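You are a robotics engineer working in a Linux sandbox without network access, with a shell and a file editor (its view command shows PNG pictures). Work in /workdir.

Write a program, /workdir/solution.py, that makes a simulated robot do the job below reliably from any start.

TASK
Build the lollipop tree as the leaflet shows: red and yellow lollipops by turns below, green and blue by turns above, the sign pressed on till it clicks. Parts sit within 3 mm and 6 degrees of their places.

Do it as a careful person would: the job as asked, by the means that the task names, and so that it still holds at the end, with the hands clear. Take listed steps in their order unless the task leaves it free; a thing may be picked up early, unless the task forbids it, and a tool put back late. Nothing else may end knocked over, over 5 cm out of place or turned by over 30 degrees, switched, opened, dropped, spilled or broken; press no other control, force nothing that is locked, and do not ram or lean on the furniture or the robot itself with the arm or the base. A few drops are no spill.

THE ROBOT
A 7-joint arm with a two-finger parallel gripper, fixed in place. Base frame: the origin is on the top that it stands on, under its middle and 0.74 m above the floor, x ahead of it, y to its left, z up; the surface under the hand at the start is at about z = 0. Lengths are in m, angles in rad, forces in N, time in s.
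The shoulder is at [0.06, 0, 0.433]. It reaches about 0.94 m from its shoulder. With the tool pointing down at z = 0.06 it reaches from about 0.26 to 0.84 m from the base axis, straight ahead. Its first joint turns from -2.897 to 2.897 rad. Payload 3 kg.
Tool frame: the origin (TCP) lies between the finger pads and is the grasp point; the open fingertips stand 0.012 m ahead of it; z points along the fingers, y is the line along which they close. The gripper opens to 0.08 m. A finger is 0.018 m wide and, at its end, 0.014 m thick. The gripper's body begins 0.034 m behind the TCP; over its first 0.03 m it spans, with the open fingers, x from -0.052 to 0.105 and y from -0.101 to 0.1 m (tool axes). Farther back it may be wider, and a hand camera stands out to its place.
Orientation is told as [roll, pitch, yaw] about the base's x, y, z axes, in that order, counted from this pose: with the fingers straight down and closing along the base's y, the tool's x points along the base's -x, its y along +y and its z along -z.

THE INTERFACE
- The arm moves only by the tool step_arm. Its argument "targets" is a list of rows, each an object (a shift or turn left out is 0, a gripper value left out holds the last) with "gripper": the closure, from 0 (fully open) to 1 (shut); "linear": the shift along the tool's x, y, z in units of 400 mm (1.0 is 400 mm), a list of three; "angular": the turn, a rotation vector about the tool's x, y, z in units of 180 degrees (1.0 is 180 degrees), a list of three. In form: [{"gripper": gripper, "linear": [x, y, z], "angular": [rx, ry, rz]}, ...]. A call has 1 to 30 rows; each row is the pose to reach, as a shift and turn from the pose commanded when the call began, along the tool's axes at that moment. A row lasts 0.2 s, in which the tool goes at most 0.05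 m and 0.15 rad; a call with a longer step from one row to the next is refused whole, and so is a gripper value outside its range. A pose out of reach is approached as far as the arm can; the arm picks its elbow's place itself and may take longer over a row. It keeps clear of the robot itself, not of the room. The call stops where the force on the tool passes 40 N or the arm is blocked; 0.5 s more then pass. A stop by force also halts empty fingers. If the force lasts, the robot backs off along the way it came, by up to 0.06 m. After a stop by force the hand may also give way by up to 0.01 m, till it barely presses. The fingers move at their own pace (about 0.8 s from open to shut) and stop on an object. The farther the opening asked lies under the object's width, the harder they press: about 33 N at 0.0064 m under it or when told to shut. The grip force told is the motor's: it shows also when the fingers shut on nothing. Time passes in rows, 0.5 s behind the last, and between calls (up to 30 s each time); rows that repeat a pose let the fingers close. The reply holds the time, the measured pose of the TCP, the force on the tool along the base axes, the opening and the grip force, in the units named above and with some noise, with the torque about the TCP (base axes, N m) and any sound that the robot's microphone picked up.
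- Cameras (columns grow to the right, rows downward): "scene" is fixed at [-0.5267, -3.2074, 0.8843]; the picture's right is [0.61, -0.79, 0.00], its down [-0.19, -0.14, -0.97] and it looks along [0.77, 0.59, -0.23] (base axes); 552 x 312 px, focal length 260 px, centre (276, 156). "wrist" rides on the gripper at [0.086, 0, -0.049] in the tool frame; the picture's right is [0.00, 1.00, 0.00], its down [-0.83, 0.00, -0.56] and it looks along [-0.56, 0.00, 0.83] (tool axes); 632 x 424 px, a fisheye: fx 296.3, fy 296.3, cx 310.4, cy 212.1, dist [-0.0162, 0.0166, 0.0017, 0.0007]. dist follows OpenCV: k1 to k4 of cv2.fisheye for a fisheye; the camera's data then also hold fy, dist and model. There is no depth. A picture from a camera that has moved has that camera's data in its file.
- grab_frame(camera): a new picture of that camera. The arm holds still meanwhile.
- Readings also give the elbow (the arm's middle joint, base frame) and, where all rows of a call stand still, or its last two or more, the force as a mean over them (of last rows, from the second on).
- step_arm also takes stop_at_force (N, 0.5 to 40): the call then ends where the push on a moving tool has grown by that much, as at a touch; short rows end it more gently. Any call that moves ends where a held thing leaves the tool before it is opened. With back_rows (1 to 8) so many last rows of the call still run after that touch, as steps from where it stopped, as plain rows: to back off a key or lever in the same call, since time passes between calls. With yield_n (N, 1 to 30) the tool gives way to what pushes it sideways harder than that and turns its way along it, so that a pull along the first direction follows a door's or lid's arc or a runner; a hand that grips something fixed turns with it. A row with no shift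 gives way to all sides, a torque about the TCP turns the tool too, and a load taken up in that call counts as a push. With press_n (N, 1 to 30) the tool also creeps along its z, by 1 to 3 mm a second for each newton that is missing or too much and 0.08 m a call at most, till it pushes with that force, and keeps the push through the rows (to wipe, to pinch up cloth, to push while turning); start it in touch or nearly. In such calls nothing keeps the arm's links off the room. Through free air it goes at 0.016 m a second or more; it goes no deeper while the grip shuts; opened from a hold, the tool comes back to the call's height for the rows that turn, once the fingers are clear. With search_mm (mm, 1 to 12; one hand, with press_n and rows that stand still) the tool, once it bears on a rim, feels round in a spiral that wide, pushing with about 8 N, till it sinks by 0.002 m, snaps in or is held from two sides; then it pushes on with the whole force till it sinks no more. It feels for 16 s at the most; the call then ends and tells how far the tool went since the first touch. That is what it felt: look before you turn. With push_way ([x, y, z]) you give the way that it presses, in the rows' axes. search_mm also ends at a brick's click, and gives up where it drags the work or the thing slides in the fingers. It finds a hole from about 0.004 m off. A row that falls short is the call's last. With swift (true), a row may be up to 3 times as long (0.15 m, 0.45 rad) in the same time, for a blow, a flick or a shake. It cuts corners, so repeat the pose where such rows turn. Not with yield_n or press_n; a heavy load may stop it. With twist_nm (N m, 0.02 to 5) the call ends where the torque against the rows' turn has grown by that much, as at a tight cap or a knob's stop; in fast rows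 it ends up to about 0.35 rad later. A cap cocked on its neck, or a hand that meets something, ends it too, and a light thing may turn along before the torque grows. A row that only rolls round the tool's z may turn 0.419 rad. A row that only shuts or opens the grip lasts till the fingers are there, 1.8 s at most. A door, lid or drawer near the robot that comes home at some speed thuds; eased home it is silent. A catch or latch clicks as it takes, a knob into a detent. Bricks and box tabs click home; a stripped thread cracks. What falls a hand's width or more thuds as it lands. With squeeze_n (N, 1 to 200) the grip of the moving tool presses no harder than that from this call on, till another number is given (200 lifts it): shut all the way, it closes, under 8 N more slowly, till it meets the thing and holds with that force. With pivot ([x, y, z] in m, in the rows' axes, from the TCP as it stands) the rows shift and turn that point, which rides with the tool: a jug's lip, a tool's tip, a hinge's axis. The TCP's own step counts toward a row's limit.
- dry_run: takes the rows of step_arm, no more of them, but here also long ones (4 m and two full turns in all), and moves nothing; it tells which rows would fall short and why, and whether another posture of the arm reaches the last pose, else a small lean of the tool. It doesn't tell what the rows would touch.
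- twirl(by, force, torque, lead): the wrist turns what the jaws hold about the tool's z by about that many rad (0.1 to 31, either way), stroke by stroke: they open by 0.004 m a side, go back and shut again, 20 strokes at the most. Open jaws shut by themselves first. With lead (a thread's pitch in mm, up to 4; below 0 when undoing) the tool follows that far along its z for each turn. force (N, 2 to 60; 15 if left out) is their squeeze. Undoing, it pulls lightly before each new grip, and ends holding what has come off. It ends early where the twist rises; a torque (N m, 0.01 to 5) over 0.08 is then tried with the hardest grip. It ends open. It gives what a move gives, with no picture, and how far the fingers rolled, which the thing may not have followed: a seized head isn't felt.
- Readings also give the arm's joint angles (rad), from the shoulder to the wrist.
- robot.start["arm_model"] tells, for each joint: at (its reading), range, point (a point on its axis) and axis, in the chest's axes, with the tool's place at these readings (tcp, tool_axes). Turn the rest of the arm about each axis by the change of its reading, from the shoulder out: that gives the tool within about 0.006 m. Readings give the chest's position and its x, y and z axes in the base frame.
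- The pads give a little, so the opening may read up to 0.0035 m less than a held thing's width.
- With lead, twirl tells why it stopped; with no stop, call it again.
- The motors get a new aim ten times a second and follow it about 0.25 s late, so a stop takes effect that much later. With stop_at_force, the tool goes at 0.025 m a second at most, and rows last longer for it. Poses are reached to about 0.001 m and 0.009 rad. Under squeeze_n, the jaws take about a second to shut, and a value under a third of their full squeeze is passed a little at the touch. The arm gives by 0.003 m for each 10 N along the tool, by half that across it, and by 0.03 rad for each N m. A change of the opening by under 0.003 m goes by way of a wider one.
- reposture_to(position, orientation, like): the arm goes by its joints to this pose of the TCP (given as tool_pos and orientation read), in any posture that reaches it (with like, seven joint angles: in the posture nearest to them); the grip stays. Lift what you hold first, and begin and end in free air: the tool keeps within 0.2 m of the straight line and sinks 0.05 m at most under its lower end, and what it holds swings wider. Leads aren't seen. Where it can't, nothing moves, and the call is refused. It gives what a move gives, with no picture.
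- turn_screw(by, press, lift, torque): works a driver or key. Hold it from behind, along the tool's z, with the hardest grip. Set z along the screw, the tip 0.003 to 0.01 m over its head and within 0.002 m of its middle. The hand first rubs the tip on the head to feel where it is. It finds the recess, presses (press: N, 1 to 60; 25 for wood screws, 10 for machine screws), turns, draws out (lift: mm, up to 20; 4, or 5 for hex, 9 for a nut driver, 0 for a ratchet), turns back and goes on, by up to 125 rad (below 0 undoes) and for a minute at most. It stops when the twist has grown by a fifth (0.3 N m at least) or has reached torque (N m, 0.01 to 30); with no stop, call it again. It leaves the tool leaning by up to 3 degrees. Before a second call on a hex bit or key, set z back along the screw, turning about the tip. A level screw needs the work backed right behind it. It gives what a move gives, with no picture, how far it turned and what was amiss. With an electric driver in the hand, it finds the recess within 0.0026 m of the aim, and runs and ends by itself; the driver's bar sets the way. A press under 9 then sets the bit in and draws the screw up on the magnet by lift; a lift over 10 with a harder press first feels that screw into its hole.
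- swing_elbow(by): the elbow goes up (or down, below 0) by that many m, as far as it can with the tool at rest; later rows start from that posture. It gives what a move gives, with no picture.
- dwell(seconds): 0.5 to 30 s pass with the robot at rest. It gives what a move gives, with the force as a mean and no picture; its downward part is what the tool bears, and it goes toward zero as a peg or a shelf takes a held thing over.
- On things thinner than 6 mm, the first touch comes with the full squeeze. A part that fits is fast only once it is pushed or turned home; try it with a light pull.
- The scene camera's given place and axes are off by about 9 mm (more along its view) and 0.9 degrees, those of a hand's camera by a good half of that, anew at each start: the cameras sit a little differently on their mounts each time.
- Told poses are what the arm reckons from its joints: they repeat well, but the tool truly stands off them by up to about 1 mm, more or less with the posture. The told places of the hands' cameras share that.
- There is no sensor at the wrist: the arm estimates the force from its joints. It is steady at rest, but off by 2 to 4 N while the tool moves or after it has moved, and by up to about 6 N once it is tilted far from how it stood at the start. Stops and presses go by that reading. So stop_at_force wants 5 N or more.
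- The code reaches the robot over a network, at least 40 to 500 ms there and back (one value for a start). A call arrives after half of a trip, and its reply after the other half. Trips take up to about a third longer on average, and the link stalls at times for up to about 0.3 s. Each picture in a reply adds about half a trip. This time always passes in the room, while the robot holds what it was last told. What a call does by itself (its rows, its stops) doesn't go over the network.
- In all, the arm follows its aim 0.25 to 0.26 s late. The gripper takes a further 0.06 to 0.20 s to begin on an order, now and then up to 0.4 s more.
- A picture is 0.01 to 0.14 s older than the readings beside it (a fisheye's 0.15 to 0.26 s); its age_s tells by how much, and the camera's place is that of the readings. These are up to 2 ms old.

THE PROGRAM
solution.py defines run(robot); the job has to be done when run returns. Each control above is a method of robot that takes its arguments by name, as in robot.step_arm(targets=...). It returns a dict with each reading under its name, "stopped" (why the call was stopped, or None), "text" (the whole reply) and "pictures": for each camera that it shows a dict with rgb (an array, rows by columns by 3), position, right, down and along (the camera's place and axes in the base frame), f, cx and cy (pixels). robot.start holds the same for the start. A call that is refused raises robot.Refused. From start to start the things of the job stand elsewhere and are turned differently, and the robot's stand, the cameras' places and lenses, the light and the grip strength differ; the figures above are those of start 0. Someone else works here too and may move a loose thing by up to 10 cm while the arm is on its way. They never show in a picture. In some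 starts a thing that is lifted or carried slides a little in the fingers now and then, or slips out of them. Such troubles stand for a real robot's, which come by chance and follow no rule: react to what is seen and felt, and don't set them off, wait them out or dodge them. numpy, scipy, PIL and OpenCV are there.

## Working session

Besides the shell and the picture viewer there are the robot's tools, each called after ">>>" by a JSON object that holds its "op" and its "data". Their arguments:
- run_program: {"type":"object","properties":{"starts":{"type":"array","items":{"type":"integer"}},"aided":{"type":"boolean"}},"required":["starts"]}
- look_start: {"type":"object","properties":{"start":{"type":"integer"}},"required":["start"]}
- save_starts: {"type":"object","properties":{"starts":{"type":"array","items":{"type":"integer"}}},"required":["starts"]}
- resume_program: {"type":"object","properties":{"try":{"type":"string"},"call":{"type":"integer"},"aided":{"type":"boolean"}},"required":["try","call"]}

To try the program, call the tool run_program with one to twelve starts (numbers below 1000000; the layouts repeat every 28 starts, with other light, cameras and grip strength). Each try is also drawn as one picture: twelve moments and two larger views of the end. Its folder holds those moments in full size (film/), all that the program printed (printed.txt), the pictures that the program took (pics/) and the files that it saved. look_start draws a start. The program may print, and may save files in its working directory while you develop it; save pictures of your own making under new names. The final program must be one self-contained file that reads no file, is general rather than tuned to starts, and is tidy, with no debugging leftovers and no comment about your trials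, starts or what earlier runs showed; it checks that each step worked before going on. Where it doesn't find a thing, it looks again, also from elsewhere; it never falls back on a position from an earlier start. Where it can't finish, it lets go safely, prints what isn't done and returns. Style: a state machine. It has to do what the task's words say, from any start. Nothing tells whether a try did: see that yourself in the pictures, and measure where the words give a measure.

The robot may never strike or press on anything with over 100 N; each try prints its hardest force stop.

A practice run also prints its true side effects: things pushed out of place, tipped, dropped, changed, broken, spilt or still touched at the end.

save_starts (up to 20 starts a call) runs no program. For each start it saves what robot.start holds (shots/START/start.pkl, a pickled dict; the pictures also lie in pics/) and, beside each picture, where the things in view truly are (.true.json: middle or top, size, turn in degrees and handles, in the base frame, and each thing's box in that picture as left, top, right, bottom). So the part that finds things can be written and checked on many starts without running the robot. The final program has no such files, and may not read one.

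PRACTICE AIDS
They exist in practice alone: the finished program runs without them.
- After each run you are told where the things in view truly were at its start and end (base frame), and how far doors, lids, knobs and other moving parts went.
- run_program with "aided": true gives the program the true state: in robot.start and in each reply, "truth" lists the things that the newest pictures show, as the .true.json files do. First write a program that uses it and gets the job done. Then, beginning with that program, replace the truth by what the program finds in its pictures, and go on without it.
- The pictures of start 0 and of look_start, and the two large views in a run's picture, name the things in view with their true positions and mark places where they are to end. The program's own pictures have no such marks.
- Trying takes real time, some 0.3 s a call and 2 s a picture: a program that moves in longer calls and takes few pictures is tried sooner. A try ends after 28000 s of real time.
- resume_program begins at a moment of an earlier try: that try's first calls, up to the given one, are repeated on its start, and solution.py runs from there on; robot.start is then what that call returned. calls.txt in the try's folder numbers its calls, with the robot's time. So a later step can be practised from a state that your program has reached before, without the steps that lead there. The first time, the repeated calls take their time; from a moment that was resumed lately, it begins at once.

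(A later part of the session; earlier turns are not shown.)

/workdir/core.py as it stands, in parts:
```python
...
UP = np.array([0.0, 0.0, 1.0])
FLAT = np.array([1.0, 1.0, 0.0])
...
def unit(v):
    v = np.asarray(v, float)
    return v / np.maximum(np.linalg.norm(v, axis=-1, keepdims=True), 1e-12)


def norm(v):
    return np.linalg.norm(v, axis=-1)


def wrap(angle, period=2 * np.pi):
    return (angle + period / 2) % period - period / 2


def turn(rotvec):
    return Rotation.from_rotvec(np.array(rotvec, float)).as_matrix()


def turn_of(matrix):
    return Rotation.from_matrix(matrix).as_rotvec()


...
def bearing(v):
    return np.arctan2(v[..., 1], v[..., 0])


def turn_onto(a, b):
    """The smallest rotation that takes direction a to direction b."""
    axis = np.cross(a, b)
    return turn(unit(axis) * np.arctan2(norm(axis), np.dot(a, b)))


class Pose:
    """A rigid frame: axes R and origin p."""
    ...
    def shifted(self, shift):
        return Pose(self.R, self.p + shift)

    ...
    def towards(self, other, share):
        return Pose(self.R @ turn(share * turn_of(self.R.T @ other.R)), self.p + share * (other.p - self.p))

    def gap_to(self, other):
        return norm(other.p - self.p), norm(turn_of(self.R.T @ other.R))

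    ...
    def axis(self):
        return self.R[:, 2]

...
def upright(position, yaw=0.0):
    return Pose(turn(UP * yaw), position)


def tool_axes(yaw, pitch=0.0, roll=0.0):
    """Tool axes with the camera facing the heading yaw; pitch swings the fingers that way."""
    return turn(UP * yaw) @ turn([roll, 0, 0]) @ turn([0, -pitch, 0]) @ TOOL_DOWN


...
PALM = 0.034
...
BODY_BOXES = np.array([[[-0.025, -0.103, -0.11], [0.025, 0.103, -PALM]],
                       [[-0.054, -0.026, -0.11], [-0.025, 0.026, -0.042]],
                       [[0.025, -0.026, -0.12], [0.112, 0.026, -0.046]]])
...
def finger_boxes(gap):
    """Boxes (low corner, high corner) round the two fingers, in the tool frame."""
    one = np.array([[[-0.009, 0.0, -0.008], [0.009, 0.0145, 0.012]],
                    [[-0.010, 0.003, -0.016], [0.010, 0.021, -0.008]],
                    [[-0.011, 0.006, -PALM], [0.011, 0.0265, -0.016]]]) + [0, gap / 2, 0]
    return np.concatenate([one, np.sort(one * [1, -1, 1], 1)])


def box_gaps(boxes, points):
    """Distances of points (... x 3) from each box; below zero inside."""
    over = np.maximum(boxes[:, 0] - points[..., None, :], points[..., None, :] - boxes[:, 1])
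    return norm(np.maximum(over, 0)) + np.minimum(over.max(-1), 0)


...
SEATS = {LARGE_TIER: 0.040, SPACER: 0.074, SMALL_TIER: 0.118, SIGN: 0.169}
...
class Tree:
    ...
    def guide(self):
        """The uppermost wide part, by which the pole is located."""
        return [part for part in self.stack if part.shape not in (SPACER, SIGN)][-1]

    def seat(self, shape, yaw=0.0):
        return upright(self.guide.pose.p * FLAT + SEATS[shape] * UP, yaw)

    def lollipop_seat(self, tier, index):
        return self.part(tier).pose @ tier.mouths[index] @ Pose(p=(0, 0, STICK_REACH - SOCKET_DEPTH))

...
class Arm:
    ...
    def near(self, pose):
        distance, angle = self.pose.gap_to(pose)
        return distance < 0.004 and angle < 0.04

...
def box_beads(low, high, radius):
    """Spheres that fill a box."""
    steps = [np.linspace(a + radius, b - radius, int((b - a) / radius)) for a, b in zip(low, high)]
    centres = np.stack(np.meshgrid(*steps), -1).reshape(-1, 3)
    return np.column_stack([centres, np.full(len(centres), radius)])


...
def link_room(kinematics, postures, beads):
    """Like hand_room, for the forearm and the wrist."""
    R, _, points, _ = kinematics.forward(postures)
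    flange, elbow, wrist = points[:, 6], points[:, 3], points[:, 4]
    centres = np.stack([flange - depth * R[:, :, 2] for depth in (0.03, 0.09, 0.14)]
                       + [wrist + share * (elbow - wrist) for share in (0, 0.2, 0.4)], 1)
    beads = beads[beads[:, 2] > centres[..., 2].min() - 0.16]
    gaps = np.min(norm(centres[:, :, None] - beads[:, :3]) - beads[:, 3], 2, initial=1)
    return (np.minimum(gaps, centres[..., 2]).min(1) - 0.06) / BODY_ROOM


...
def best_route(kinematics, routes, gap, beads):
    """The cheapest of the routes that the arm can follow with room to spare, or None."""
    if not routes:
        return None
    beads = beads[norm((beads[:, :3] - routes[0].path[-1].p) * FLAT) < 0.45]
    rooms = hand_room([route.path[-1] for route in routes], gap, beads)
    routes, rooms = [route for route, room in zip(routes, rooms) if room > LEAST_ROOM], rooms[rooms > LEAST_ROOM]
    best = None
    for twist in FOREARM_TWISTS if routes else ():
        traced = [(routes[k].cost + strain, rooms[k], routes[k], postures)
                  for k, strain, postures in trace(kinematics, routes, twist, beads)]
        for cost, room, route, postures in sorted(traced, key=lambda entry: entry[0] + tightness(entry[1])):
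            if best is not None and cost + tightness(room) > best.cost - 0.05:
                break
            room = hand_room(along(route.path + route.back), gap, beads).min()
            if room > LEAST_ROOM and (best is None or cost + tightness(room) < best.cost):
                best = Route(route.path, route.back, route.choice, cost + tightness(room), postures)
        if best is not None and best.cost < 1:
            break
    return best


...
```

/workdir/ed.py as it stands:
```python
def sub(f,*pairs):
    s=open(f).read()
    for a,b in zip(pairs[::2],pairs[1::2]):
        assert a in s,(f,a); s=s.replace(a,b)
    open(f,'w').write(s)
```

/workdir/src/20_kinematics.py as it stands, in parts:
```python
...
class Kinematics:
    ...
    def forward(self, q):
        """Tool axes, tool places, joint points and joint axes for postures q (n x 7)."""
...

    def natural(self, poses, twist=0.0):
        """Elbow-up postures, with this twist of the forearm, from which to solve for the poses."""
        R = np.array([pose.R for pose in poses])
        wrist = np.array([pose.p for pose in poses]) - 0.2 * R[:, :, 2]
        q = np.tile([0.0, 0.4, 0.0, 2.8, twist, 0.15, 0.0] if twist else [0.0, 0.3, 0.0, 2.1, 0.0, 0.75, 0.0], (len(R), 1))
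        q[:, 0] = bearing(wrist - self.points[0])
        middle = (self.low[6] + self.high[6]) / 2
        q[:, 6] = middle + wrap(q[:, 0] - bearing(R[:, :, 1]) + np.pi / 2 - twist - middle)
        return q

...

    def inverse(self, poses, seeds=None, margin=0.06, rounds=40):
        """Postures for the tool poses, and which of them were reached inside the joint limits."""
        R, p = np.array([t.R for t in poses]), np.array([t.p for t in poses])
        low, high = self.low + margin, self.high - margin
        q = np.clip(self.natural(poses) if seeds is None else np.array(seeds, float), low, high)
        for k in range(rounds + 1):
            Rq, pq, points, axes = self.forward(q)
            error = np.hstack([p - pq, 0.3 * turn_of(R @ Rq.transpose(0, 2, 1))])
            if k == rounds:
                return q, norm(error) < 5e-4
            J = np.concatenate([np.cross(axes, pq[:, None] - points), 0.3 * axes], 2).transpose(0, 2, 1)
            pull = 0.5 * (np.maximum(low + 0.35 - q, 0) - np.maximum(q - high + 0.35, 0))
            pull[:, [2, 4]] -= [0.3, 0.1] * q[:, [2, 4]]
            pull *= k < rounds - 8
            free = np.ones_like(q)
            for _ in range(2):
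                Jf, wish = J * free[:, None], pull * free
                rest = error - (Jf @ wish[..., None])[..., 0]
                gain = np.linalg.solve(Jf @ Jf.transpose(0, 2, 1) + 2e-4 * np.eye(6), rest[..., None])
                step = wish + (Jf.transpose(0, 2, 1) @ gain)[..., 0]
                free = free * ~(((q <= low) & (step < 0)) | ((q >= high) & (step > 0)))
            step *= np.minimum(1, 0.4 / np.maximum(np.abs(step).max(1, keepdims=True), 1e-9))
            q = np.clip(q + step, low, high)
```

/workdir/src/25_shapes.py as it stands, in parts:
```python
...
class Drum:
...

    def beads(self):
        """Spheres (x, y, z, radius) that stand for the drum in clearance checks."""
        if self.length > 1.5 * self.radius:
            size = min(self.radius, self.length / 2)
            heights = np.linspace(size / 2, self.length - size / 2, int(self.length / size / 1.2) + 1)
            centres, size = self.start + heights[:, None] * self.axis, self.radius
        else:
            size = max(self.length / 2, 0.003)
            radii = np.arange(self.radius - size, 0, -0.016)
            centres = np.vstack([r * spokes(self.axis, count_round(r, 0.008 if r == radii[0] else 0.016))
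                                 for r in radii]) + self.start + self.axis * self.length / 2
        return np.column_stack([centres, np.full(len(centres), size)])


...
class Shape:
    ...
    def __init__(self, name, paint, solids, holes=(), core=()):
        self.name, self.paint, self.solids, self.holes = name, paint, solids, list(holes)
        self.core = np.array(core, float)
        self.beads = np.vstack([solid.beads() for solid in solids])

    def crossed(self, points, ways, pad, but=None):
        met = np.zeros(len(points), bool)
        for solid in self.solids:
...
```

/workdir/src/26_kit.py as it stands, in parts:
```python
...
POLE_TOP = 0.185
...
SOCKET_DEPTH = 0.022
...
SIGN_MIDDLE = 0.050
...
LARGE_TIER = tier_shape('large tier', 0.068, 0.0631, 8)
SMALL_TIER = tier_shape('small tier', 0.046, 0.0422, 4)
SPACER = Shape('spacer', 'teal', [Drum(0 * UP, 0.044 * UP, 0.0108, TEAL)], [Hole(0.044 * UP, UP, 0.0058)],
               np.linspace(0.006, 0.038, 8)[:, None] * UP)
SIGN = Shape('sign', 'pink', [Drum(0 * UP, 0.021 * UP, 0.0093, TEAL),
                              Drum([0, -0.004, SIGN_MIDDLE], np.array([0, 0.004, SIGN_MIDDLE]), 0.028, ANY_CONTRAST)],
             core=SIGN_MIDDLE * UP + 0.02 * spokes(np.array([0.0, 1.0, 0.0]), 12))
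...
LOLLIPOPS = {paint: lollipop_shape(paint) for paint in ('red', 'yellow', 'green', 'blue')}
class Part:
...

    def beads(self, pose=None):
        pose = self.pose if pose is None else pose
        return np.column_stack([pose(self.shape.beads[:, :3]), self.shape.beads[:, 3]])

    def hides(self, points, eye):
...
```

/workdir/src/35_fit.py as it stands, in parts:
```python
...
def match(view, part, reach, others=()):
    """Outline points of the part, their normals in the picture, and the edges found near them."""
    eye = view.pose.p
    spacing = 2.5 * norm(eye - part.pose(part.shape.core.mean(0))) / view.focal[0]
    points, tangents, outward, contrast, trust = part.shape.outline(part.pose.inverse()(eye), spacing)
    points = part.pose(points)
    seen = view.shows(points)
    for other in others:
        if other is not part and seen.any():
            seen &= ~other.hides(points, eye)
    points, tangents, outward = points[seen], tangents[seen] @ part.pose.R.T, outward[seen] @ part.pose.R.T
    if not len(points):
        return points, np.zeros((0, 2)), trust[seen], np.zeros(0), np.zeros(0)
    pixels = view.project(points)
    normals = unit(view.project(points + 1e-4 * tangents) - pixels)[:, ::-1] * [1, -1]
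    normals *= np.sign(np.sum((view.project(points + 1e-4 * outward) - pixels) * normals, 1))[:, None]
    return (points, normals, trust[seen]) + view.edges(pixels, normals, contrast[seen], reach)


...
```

```bash
cd /workdir; cp -r src tmp/src_018
cat > src/55_plan.py <<'E'
# ---------------------------------------------------------------- room to move

SHOULDER = np.array([0.06, 0.0, 0.433])
FINGER_ROOM, BODY_ROOM, TRAVEL_ROOM = 0.006, 0.02, 0.03
LEAST_ROOM = 0.25
FOREARM_TWISTS = (0.0, 1.9, -1.9)


def box_beads(low, high, radius):
    """Spheres that fill a box."""
    steps = [np.linspace(a + radius, b - radius, int((b - a) / radius)) for a, b in zip(low, high)]
    centres = np.stack(np.meshgrid(*steps), -1).reshape(-1, 3)
    return np.column_stack([centres, np.full(len(centres), radius)])


ROBOT_BEADS = np.vstack([box_beads((0.08, -0.13, 0.055), (0.145, 0.22, 0.1), 0.015),
                         box_beads((-0.1, -0.14, 0.03), (0.11, 0.23, 0.11), 0.03),
                         [[0.06, 0, z, 0.068] for z in np.arange(0.12, 0.46, 0.03)]])


def box_room(poses, boxes, comfort, beads, pads=0.0):
    """For each pose, the free space round the boxes, less its pad, as a share of what is comfortable."""
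    low, high, rooms = boxes[:, 0].min(0), boxes[:, 1].max(0), []
    for pose, pad in zip(poses, np.broadcast_to(pads, len(poses))):
        lowest = pose.p[2] + (boxes * pose.R[2]).min(1).sum(1)
        local = pose.inverse()(beads[:, :3])
        close = np.all(np.maximum(low - local, local - high) - beads[:, 3:] < pad + np.max(comfort), 1)
        gaps = np.vstack([box_gaps(boxes, local[close]) - beads[close, 3:], lowest])
        rooms.append(min(np.min((gaps - pad) / comfort), 1))
    return np.array(rooms)


def hand_room(poses, gap, beads, pads=0.0):
    fingers = finger_boxes(gap)
    comfort = np.repeat([FINGER_ROOM, BODY_ROOM], [len(fingers), len(BODY_BOXES)])
    return box_room(poses, np.concatenate([fingers, BODY_BOXES]), comfort, beads, pads)


def link_room(kinematics, postures, beads):
    """Like hand_room, for the forearm and the wrist."""
    R, _, points, _ = kinematics.forward(postures)
    flange, elbow, wrist = points[:, 6], points[:, 3], points[:, 4]
    centres = np.stack([flange - depth * R[:, :, 2] for depth in (0.03, 0.09, 0.14)]
                       + [wrist + share * (elbow - wrist) for share in (0, 0.2, 0.4)], 1)
    beads = beads[beads[:, 2] > centres[..., 2].min() - 0.16]
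    gaps = np.min(norm(centres[:, :, None] - beads[:, :3]) - beads[:, 3], 2, initial=1)
    return (np.minimum(gaps, centres[..., 2]).min(1) - 0.06) / BODY_ROOM


def outwards(point):
    return (point - SHOULDER) * FLAT


def lifted(kinematics, posture, height):
    """A posture near this one with the tool at least that high, drawn to where the arm is at ease."""
    pose = kinematics.poses(posture)[0]
    rise, out = height - pose.p[2], outwards(pose.p)
    if rise < 0.01:
        return posture
    drawn = np.clip(np.clip(norm(out), 0.35, 0.72) - norm(out), -rise / 2, rise / 2)
    return kinematics.inverse([pose.shifted(rise * UP + drawn * unit(out))], [posture], firmness=0.04, rounds=10)[0][0]


def travel_room(kinematics, stations, gap, load, beads):
    """The least room on a way that runs evenly through these postures. Away from its ends it has to
    keep wider of things. The load is None, or a shape and its pose in the tool."""
    postures = np.vstack([np.linspace(a, b, int(np.abs(b - a).max() / 0.04) + 2) for a, b in zip(stations, stations[1:])])
    poses = kinematics.poses(postures)
    gone = np.append(0, np.cumsum([norm(b.p - a.p) for a, b in zip(poses, poses[1:])]))
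    pads = np.clip(0.2 * (np.minimum(gone, gone[-1] - gone) - 0.03), 0, TRAVEL_ROOM)
    rooms = np.minimum(hand_room(poses, gap, beads, pads), link_room(kinematics, postures, beads) - pads / BODY_ROOM)
    if load:
        shape, hold = load
        rooms = np.minimum(rooms, box_room([pose @ hold for pose in poses], shape.box, BODY_ROOM, beads, pads))
    return rooms.min() + 1 - min(rooms[0], rooms[-1])


def travel_plan(kinematics, start, goal, least_height, gap, load, beads):
    """Postures that lead from start to goal, no higher than they have to."""
    plans = []
    for height in np.arange(least_height, 0.5, 0.06):
        plans.append([start, lifted(kinematics, start, height), lifted(kinematics, goal, height), goal])
        if travel_room(kinematics, plans[-1], gap, load, beads) > 0.85:
            return plans[-1]
    for plan in plans[:]:
        middle = sum(pose.p for pose in kinematics.poses(plan[1:3]))
        upraised = np.array([bearing(middle), -0.1, 0, 1.9, 0, 1.0, (start[6] + goal[6]) / 2])
        plans.append(plan[:2] + [upraised] + plan[2:])
    return max(plans, key=lambda plan: travel_room(kinematics, plan, gap, load, beads))


# ---------------------------------------------------------------- routes

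class Route:
    """A round for the tool: from hover by way of near to a contact, then by way of off back to hover."""

    def __init__(self, hover, near, contact, off, choice, cost):
        self.hover, self.near, self.contact, self.off = hover, near, contact, off
        self.choice, self.cost, self.posture = choice, cost, None

    def poses(self):
        corners = [self.hover, self.near, self.contact, self.off, self.hover]
        return [a.towards(b, share) for a, b in zip(corners, corners[1:])
                for share in np.linspace(0, 1, int(a.gap_to(b)[0] / 0.015) + 2)[1:]]


def tightness(room):
    return 2 * (1 - room) ** 2


def trace(kinematics, routes, twist, beads):
    """The routes that the arm can follow with its forearm twisted so: their indices, the strain on
    the way and the posture at the hover."""
    legs = [(route.contact, route.off, route.near, route.near.towards(route.hover, 0.5), route.hover)
            for route in routes]
    alive, strain = np.arange(len(routes)), np.zeros(len(routes))
    postures = kinematics.natural([route.contact for route in routes], twist)
    for stage in range(5):
        if not len(alive):
            break
        solved, reached = kinematics.inverse([legs[k][stage] for k in alive], postures)
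        reached &= (link_room(kinematics, solved, beads) > LEAST_ROOM)
        reached &= (stage == 0) | (np.abs(solved - postures).max(1) < 1.2)
        alive, postures, strain = alive[reached], solved[reached], np.maximum(strain, kinematics.strain(solved))[reached]
    return zip(alive, strain, postures)


def best_route(kinematics, routes, gap, beads):
    """The cheapest of the routes that the arm can follow with room to spare, or None."""
    rooms = hand_room([route.contact for route in routes], gap, beads)
    routes, rooms = [route for route, room in zip(routes, rooms) if room > LEAST_ROOM], rooms[rooms > LEAST_ROOM]
    best, least = None, np.inf
    for twist in FOREARM_TWISTS:
        if least < 1 or not routes:
            break
        traced = [(routes[k].cost + strain, k, posture) for k, strain, posture in trace(kinematics, routes, twist, beads)]
        for cost, k, posture in sorted(traced, key=lambda entry: entry[0] + tightness(rooms[entry[1]])):
            if cost + tightness(rooms[k]) > least - 0.05:
                break
            room = hand_room(routes[k].poses(), gap, beads).min()
            if room > LEAST_ROOM and cost + tightness(room) < least:
                best, least = routes[k], cost + tightness(room)
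                best.posture = posture
    if best:
        best.cost = least
    return best
E
cat > src/57_grips.py <<'E'
# ---------------------------------------------------------------- grips

FULL_TURN = np.arange(0, 2 * np.pi, np.pi / 18)
BACK_OFF = Pose(p=(0, 0, -0.035))
LOOSE_TOP = 0.125
ENTRY_GAP = 0.008


class Grip:
    """How a part is taken: where on its axis, how far short of that the tool stays, how wide the
    part is there, how far the fingers open, and the tool's leans (pitch, roll) against that axis.
    A part that isn't round names the yaws from which it may be taken."""

    def __init__(self, height, short, width, opening, pitches, rolls=(0.0,), yaws=FULL_TURN):
        self.height, self.short, self.width, self.opening, self.yaws = height, short, width, opening, yaws
        self.leans = sorted(((pitch, roll) for pitch in pitches for roll in rolls), key=lean_cost)

    def tool(self, yaw, lean):
        """The tool's pose in the part's frame."""
        return Pose(tool_axes(yaw, *lean), self.height * UP) @ Pose(p=-self.short * UP)


def lean_cost(lean):
    return 1.5 * lean[0] ** 2 + 4 * lean[1] ** 2


STEEP = (0.6, 0.7, 0.8, 0.9, 1.0, 1.2, 1.5)
SQUARE_ON = np.array([0, np.pi])
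TIER_PITCHES = (0, 0.15, 0.3, -0.2, -0.35)
GRIPS = {LARGE_TIER: Grip(0.034, 0, 0.026, 0.04, TIER_PITCHES),
         SMALL_TIER: Grip(0.03, 0, 0.026, 0.038, TIER_PITCHES),
         SPACER: Grip(0.04, 0, 0.0216, 0.036, (0, 0.25, 0.45, 0.6, 0.75, -0.3)),
         SIGN: Grip(SIGN_MIDDLE, 0.012, 0.008, 0.066, (0, 0.25, 0.45, 0.6, 0.75, 0.9, -0.3),
                    yaws=np.add.outer(SQUARE_ON, np.arange(-5, 6) * np.pi / 18).ravel())}
LYING_GRIPS = {SPACER: Grip(0.026, 0.009, 0.0216, 0.036, STEEP, (0, 0.15, -0.15)),
               SIGN: Grip(0.012, 0.01, 0.0186, 0.034, STEEP, (0, 0.15, -0.15), SQUARE_ON + np.pi / 2)}
for lollipop in LOLLIPOPS.values():
    GRIPS[lollipop] = Grip(0, 0.005, 0.032, 0.042, (0, 0.2, 0.4, 0.6, 0.8, -0.2, -0.38), (0, 0.3, -0.3))
    LYING_GRIPS[lollipop] = Grip(0, 0.006, 0.032, 0.046, (0.4, 0.5) + STEEP, (0, 0.3, -0.3))


def grip_for(part):
    return GRIPS[part.shape] if part.stands() else LYING_GRIPS.get(part.shape, GRIPS[part.shape])


def pick_route(part, yaw, lean):
    grasp = part.pose @ grip_for(part).tool(yaw, lean)
    out = outwards(grasp.p)
    off = grasp.shifted(0.035 * (part.pose.axis if part.stands() else UP))
    hover = off.shifted(UP * max(LOOSE_TOP - 0.035 - part.bottom(), 0.02) + unit(out) * np.clip(0.27 - norm(out), 0, 0.04))
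    askew = wrap(yaw, np.pi) if grip_for(part) is GRIPS[SIGN] else 0.0
    return Route(hover, grasp @ BACK_OFF, grasp, off, (yaw, lean), 2 * askew ** 2)


def pick_routes(part, lean):
    routes = [pick_route(part, yaw, lean) for yaw in grip_for(part).yaws]
    return [route for route in routes if route.contact.axis[2] < -0.5]


def pole_route(tree, shape, hold, yaw):
    """The way onto the pole, as far down as the palm allows. The yaw counts from the part below."""
    goal = tree.seat(shape, tree.guide.pose.yaw + yaw)
    seated = goal @ hold.inverse()
    entry = seated.shifted(UP * (POLE_TOP + ENTRY_GAP - goal.p[2]))
    into_palm = seated.inverse()(goal.p * FLAT + POLE_TOP * UP)[2] + PALM - 0.002 - 0.005 * norm(seated.axis * FLAT)
    end = seated if shape is SIGN else seated.shifted(UP * max(into_palm / seated.axis[2], 0))
    return Route(entry.shifted(0.04 * UP), entry, end, end @ BACK_OFF, yaw, 0.0)


def socket_route(tree, hold, socket, spin):
    """The way into a socket. A tier that hangs askew levels under the push, which sets the depth."""
    goal = tree.lollipop_seat(*socket) @ upright((0, 0, 0), spin)
    seated = goal @ hold.inverse()
    entry = seated.shifted(goal.axis * (SOCKET_DEPTH + ENTRY_GAP))
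    end = seated.shifted(goal.axis * (goal.axis @ (tree.lollipop_seat(*socket, level=True).p - goal.p)))
    outward = unit(end.R[:, 0] * FLAT) @ unit(goal.axis * FLAT)
    return Route(entry.shifted(goal.axis * 0.04), entry, end, end @ BACK_OFF, spin, 1 - outward)


def home_route(tree, shape, hold, socket, choice):
    return socket_route(tree, hold, socket, choice) if socket else pole_route(tree, shape, hold, choice)


def home_routes(tree, shape, hold, socket):
    """The ways by which a part so held may go to its place."""
    eighths, foot = np.arange(8) * np.pi / 4, tree.stack[0].pose
    turns = {LARGE_TIER: eighths + np.pi / 8 + bearing(foot.p) - foot.yaw, SMALL_TIER: eighths, SIGN: eighths[::2]}
    routes = [home_route(tree, shape, hold, socket, choice) for choice in turns.get(shape, FULL_TURN)]
    return [route for route in routes if route.cost < 0.95]


def rest_routes(shape, hold, spot):
    """Ways to set a held part down on the table: standing if it can stand, else as flat as the hand
    gets it. A lying part is best taken up again if its lower end points away from the robot."""
    routes, down = [], -hold.axis
    lean = np.arctan2(down[0], down[2])
    stands = shape in SEATS and lean < 0.65
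    for yaw in FULL_TURN[::2]:
        if stands:
            axes = turn(UP * yaw) @ turn_onto(hold.axis, UP)
        else:
            axes = tool_axes(yaw, max(lean - (1.57 if shape in SEATS else 1.4), -0.75))
        part = Part(shape, Pose(axes) @ hold)
        contact = Pose(axes, spot - part.middle() * FLAT + (0.001 - part.bottom()) * UP)
        astray = 0 if stands else 1 + unit(part.pose.axis * FLAT) @ unit(outwards(spot))
        routes.append(Route(contact.shifted(LOOSE_TOP * UP), contact.shifted(0.02 * UP), contact, contact @ BACK_OFF,
                            yaw, 2 * astray))
    return routes
E
python3 - <<'E'
from ed import sub
sub('src/20_kinematics.py','''    def natural(self''','''    def poses(self, q):
        return [Pose(R, p) for R, p in zip(*self.forward(q)[:2])]

    def natural(self''',
'''seeds=None, margin=0.06, rounds=40):
        """Postures for the tool poses, and which of them were reached inside the joint limits."""''','''seeds=None, firmness=0.3, rounds=40):
        """Postures for the tool poses, and which of them were reached inside the joint limits.
        The firmness weighs the tool's turn against its place."""''',
'low, high = self.low + margin, self.high - margin','low, high = self.low + 0.06, self.high - 0.06',
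'0.3 * turn_of(R @','firmness * turn_of(R @','0.3 * axes]','firmness * axes]',
'''        q = np.tile([0.0, 0.4, 0.0, 2.8, twist, 0.15, 0.0] if twist else [0.0, 0.3, 0.0, 2.1, 0.0, 0.75, 0.0], (len(R), 1))
''','''        q = np.tile([0, 0.4, 0, 2.8, twist, 0.15, 0] if twist else [0, 0.3, 0, 2.1, 0, 0.75, 0], (len(R), 1))
''')
sub('src/25_shapes.py','''        self.beads = np.vstack([solid.beads() for solid in solids])
''','''        self.beads = np.vstack([solid.beads() for solid in solids])
        centres, radii = self.beads[:, :3], self.beads[:, 3:]
        self.box = np.array([[np.min(centres - radii, 0), np.max(centres + radii, 0)]])
''','''    def beads(self):
        """Spheres (x''','''    def bottom(self, pose):
        rise = pose.R[2] @ self.axis
        return pose(self.start)[2] + min(rise * self.length, 0) - self.radius * np.sqrt(max(1 - rise ** 2, 0))

    def beads(self):
        """Spheres (x''','''    def beads(self):
        return np.array([[*self.centre''','''    def bottom(self, pose):
        return pose.p[2] - self.girth.min()

    def beads(self):
        return np.array([[*self.centre''')
sub('src/26_kit.py','''    def beads(self, pose=None):
        pose = self.pose if pose is None else pose
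        return np.column_stack([pose(self.shape.beads[:, :3]), self.shape.beads[:, 3]])
''','''    def middle(self):
        return self.pose(self.shape.core.mean(0))

    def bottom(self):
        return min(solid.bottom(self.pose) for solid in self.shape.solids)

    def stands(self):
        return self.pose.axis[2] > 0.75

    def beads(self):
        return np.column_stack([self.pose(self.shape.beads[:, :3]), self.shape.beads[:, 3]])
''')
sub('src/35_fit.py','norm(eye - part.pose(part.shape.core.mean(0)))','norm(eye - part.middle())')
E
sed -n 1,200p src/26_kit.py | grep -n "Drum(0.0046" 
```

```text
20:    solids = [Drum(0.0046 * UP, 0.0052 * UP, radius, WHITER), Drum(0.005 * UP, 0.034 * UP, 0.0138, WHITER)]
```

```bash
cd /workdir; ls; ls src; wc -l src/*; cat build.sh mk.sh
```

```text
allplan.sh
build.sh
core.py
data
dev.py
ed.py
exp_head.py
geomfit.py
harness.py
lay.py
lib0.py
lib1.py
mk.sh
mkworld.py
pics
rec.py
runs
shots
show.py
snap.py
solution.py
src
start0
t_a.py
t_b.py
t_cal.py
t_d2.py
t_d3.py
t_d4.py
t_d5.py
t_d6.py
t_d7.py
t_diag.py
t_dims.py
t_find.py
t_g.py
t_g2.py
t_lol.py
t_plan.py
t_t.py
t_v.py
tmp
tools_montage.py
worlds
00_head.py
10_geometry.py
20_kinematics.py
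25_shapes.py
26_kit.py
27_hand.py
30_camera.py
35_fit.py
40_find.py
45_tree.py
50_arm.py
55_plan.py
57_grips.py
70_job.py
    7 src/00_head.py
   88 src/10_geometry.py
   72 src/20_kinematics.py
  185 src/25_shapes.py
   71 src/26_kit.py
   30 src/27_hand.py
   86 src/30_camera.py
   66 src/35_fit.py
  137 src/40_find.py
   70 src/45_tree.py
   71 src/50_arm.py
  146 src/55_plan.py
  108 src/57_grips.py
  239 src/70_job.py
 1376 total
#!/bin/bash
cd /workdir
python3 - <<'PY'
import glob
open('core.py','w').write('\n\n'.join(open(f).read() for f in sorted(glob.glob('src/*.py'))))
PY
#!/bin/bash
# mk.sh [run call [state]] ; EXP=file adds an experiment(job)
cd /workdir; ./build.sh; cat core.py harness.py $EXP > solution.py
if [ -n "$1" ]; then echo "_RESUME = ('$1', $2${3:+, '$3'})" >> solution.py; fi
python3 -c "import solution"
```

```bash
cd /workdir; cat src/00* src/1* src/20*
```

```text
"""Builds the lollipop tree."""

import cv2
import numpy as np
from scipy import ndimage
from scipy.optimize import least_squares
from scipy.spatial.transform import Rotation
# ---------------------------------------------------------------- geometry

UP = np.array([0.0, 0.0, 1.0])
FLAT = np.array([1.0, 1.0, 0.0])
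TOOL_DOWN = np.diag([-1.0, 1.0, -1.0])


def unit(v):
    v = np.asarray(v, float)
    return v / np.maximum(np.linalg.norm(v, axis=-1, keepdims=True), 1e-12)


def norm(v):
    return np.linalg.norm(v, axis=-1)


def wrap(angle, period=2 * np.pi):
    return (angle + period / 2) % period - period / 2


def turn(rotvec):
    return Rotation.from_rotvec(np.array(rotvec, float)).as_matrix()


def turn_of(matrix):
    return Rotation.from_matrix(matrix).as_rotvec()


def heading(angle):
    angle = np.asarray(angle, float)
    return np.stack([np.cos(angle), np.sin(angle), np.zeros_like(angle)], -1)


def bearing(v):
    return np.arctan2(v[..., 1], v[..., 0])


def turn_onto(a, b):
    """The smallest rotation that takes direction a to direction b."""
    axis = np.cross(a, b)
    return turn(unit(axis) * np.arctan2(norm(axis), np.dot(a, b)))


class Pose:
    """A rigid frame: axes R and origin p."""

    def __init__(self, R=None, p=(0.0, 0.0, 0.0)):
        self.R = np.eye(3) if R is None else np.array(R, float)
        self.p = np.array(p, float)

    def __matmul__(self, other):
        return Pose(self.R @ other.R, self.R @ other.p + self.p)

    def __call__(self, points):
        return np.asarray(points, float) @ self.R.T + self.p

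    def inverse(self):
        return Pose(self.R.T, -self.R.T @ self.p)

    def shifted(self, shift):
        return Pose(self.R, self.p + shift)

    def nudged(self, twist):
        """Shifted by twist[:3] and turned by twist[3:], both along its own axes."""
        return self @ Pose(turn(twist[3:]), twist[:3])

    def towards(self, other, share):
        return Pose(self.R @ turn(share * turn_of(self.R.T @ other.R)), self.p + share * (other.p - self.p))

    def gap_to(self, other):
        return norm(other.p - self.p), norm(turn_of(self.R.T @ other.R))

    @property
    def axis(self):
        return self.R[:, 2]

    @property
    def yaw(self):
        return bearing(self.R[:, 0])


def upright(position, yaw=0.0):
    return Pose(turn(UP * yaw), position)


def tool_axes(yaw, pitch=0.0, roll=0.0):
    """Tool axes with the camera facing the heading yaw; pitch swings the fingers that way."""
    return turn(UP * yaw) @ turn([roll, 0, 0]) @ turn([0, -pitch, 0]) @ TOOL_DOWN
# ---------------------------------------------------------------- kinematics

class Kinematics:
    """Forward and inverse kinematics of the arm, for many postures at once."""

    def __init__(self, start):
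        model = start['arm_model']
        chest = Pose(np.array(start['chest axes']).T, start['chest position'])
        self.zero = np.array(model['at'])
        self.low, self.high = np.array(model['range']).T
        self.points = chest(model['point'])
        self.axes = unit(np.array(model['axis']) @ chest.R.T)
        u, _, vt = np.linalg.svd(np.array(model['tool_axes']).T)
        self.tool = chest @ Pose(u @ vt, model['tcp'])
        self.skew = np.cross(np.eye(3)[None], self.axes[:, None])

    def forward(self, q):
        """Tool axes, tool places, joint points and joint axes for postures q (n x 7)."""
        change = np.atleast_2d(q) - self.zero
        n = len(change)
        R, p = np.tile(np.eye(3), (n, 1, 1)), np.zeros((n, 3))
        points, axes = np.empty((n, 7, 3)), np.empty((n, 7, 3))
        for j, K in enumerate(self.skew):
            points[:, j], axes[:, j] = R @ self.points[j] + p, R @ self.axes[j]
            angle = change[:, j, None, None]
            R = R @ (np.eye(3) + np.sin(angle) * K + (1 - np.cos(angle)) * (K @ K))
            p = points[:, j] - R @ self.points[j]
        return R @ self.tool.R, R @ self.tool.p + p, points, axes

    def poses(self, q):
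        return [Pose(R, p) for R, p in zip(*self.forward(q)[:2])]

    def natural(self, poses, twist=0.0):
        """Elbow-up postures, with this twist of the forearm, from which to solve for the poses."""
        R = np.array([pose.R for pose in poses])
        wrist = np.array([pose.p for pose in poses]) - 0.2 * R[:, :, 2]
        q = np.tile([0, 0.4, 0, 2.8, twist, 0.15, 0] if twist else [0, 0.3, 0, 2.1, 0, 0.75, 0], (len(R), 1))
        q[:, 0] = bearing(wrist - self.points[0])
        middle = (self.low[6] + self.high[6]) / 2
        q[:, 6] = middle + wrap(q[:, 0] - bearing(R[:, :, 1]) + np.pi / 2 - twist - middle)
        return q

    def strain(self, q):
        """How awkward the postures are: near a joint's limit, stretched out or twisted."""
        spare = np.minimum(q - self.low, self.high - q)
        spare[:, 3] = np.minimum(spare[:, 3], q[:, 3] - 0.45)
        return np.sum((np.maximum(0.35 - spare, 0) / 0.25) ** 2, 1) + 0.1 * np.sum(q[:, [2, 4]] ** 2, 1)

    def inverse(self, poses, seeds=None, firmness=0.3, rounds=40):
        """Postures for the tool poses, and which of them were reached inside the joint limits.
        The firmness weighs the tool's turn against its place."""
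        R, p = np.array([t.R for t in poses]), np.array([t.p for t in poses])
        low, high = self.low + 0.06, self.high - 0.06
        q = np.clip(self.natural(poses) if seeds is None else np.array(seeds, float), low, high)
        for k in range(rounds + 1):
            Rq, pq, points, axes = self.forward(q)
            error = np.hstack([p - pq, firmness * turn_of(R @ Rq.transpose(0, 2, 1))])
            if k == rounds:
                return q, norm(error) < 5e-4
            J = np.concatenate([np.cross(axes, pq[:, None] - points), firmness * axes], 2).transpose(0, 2, 1)
            pull = 0.5 * (np.maximum(low + 0.35 - q, 0) - np.maximum(q - high + 0.35, 0))
            pull[:, [2, 4]] -= [0.3, 0.1] * q[:, [2, 4]]
            pull *= k < rounds - 8
            free = np.ones_like(q)
            for _ in range(2):
                Jf, wish = J * free[:, None], pull * free
                rest = error - (Jf @ wish[..., None])[..., 0]
                gain = np.linalg.solve(Jf @ Jf.transpose(0, 2, 1) + 2e-4 * np.eye(6), rest[..., None])
                step = wish + (Jf.transpose(0, 2, 1) @ gain)[..., 0]
                free = free * ~(((q <= low) & (step < 0)) | ((q >= high) & (step > 0)))
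            step *= np.minimum(1, 0.4 / np.maximum(np.abs(step).max(1, keepdims=True), 1e-9))
            q = np.clip(q + step, low, high)
```

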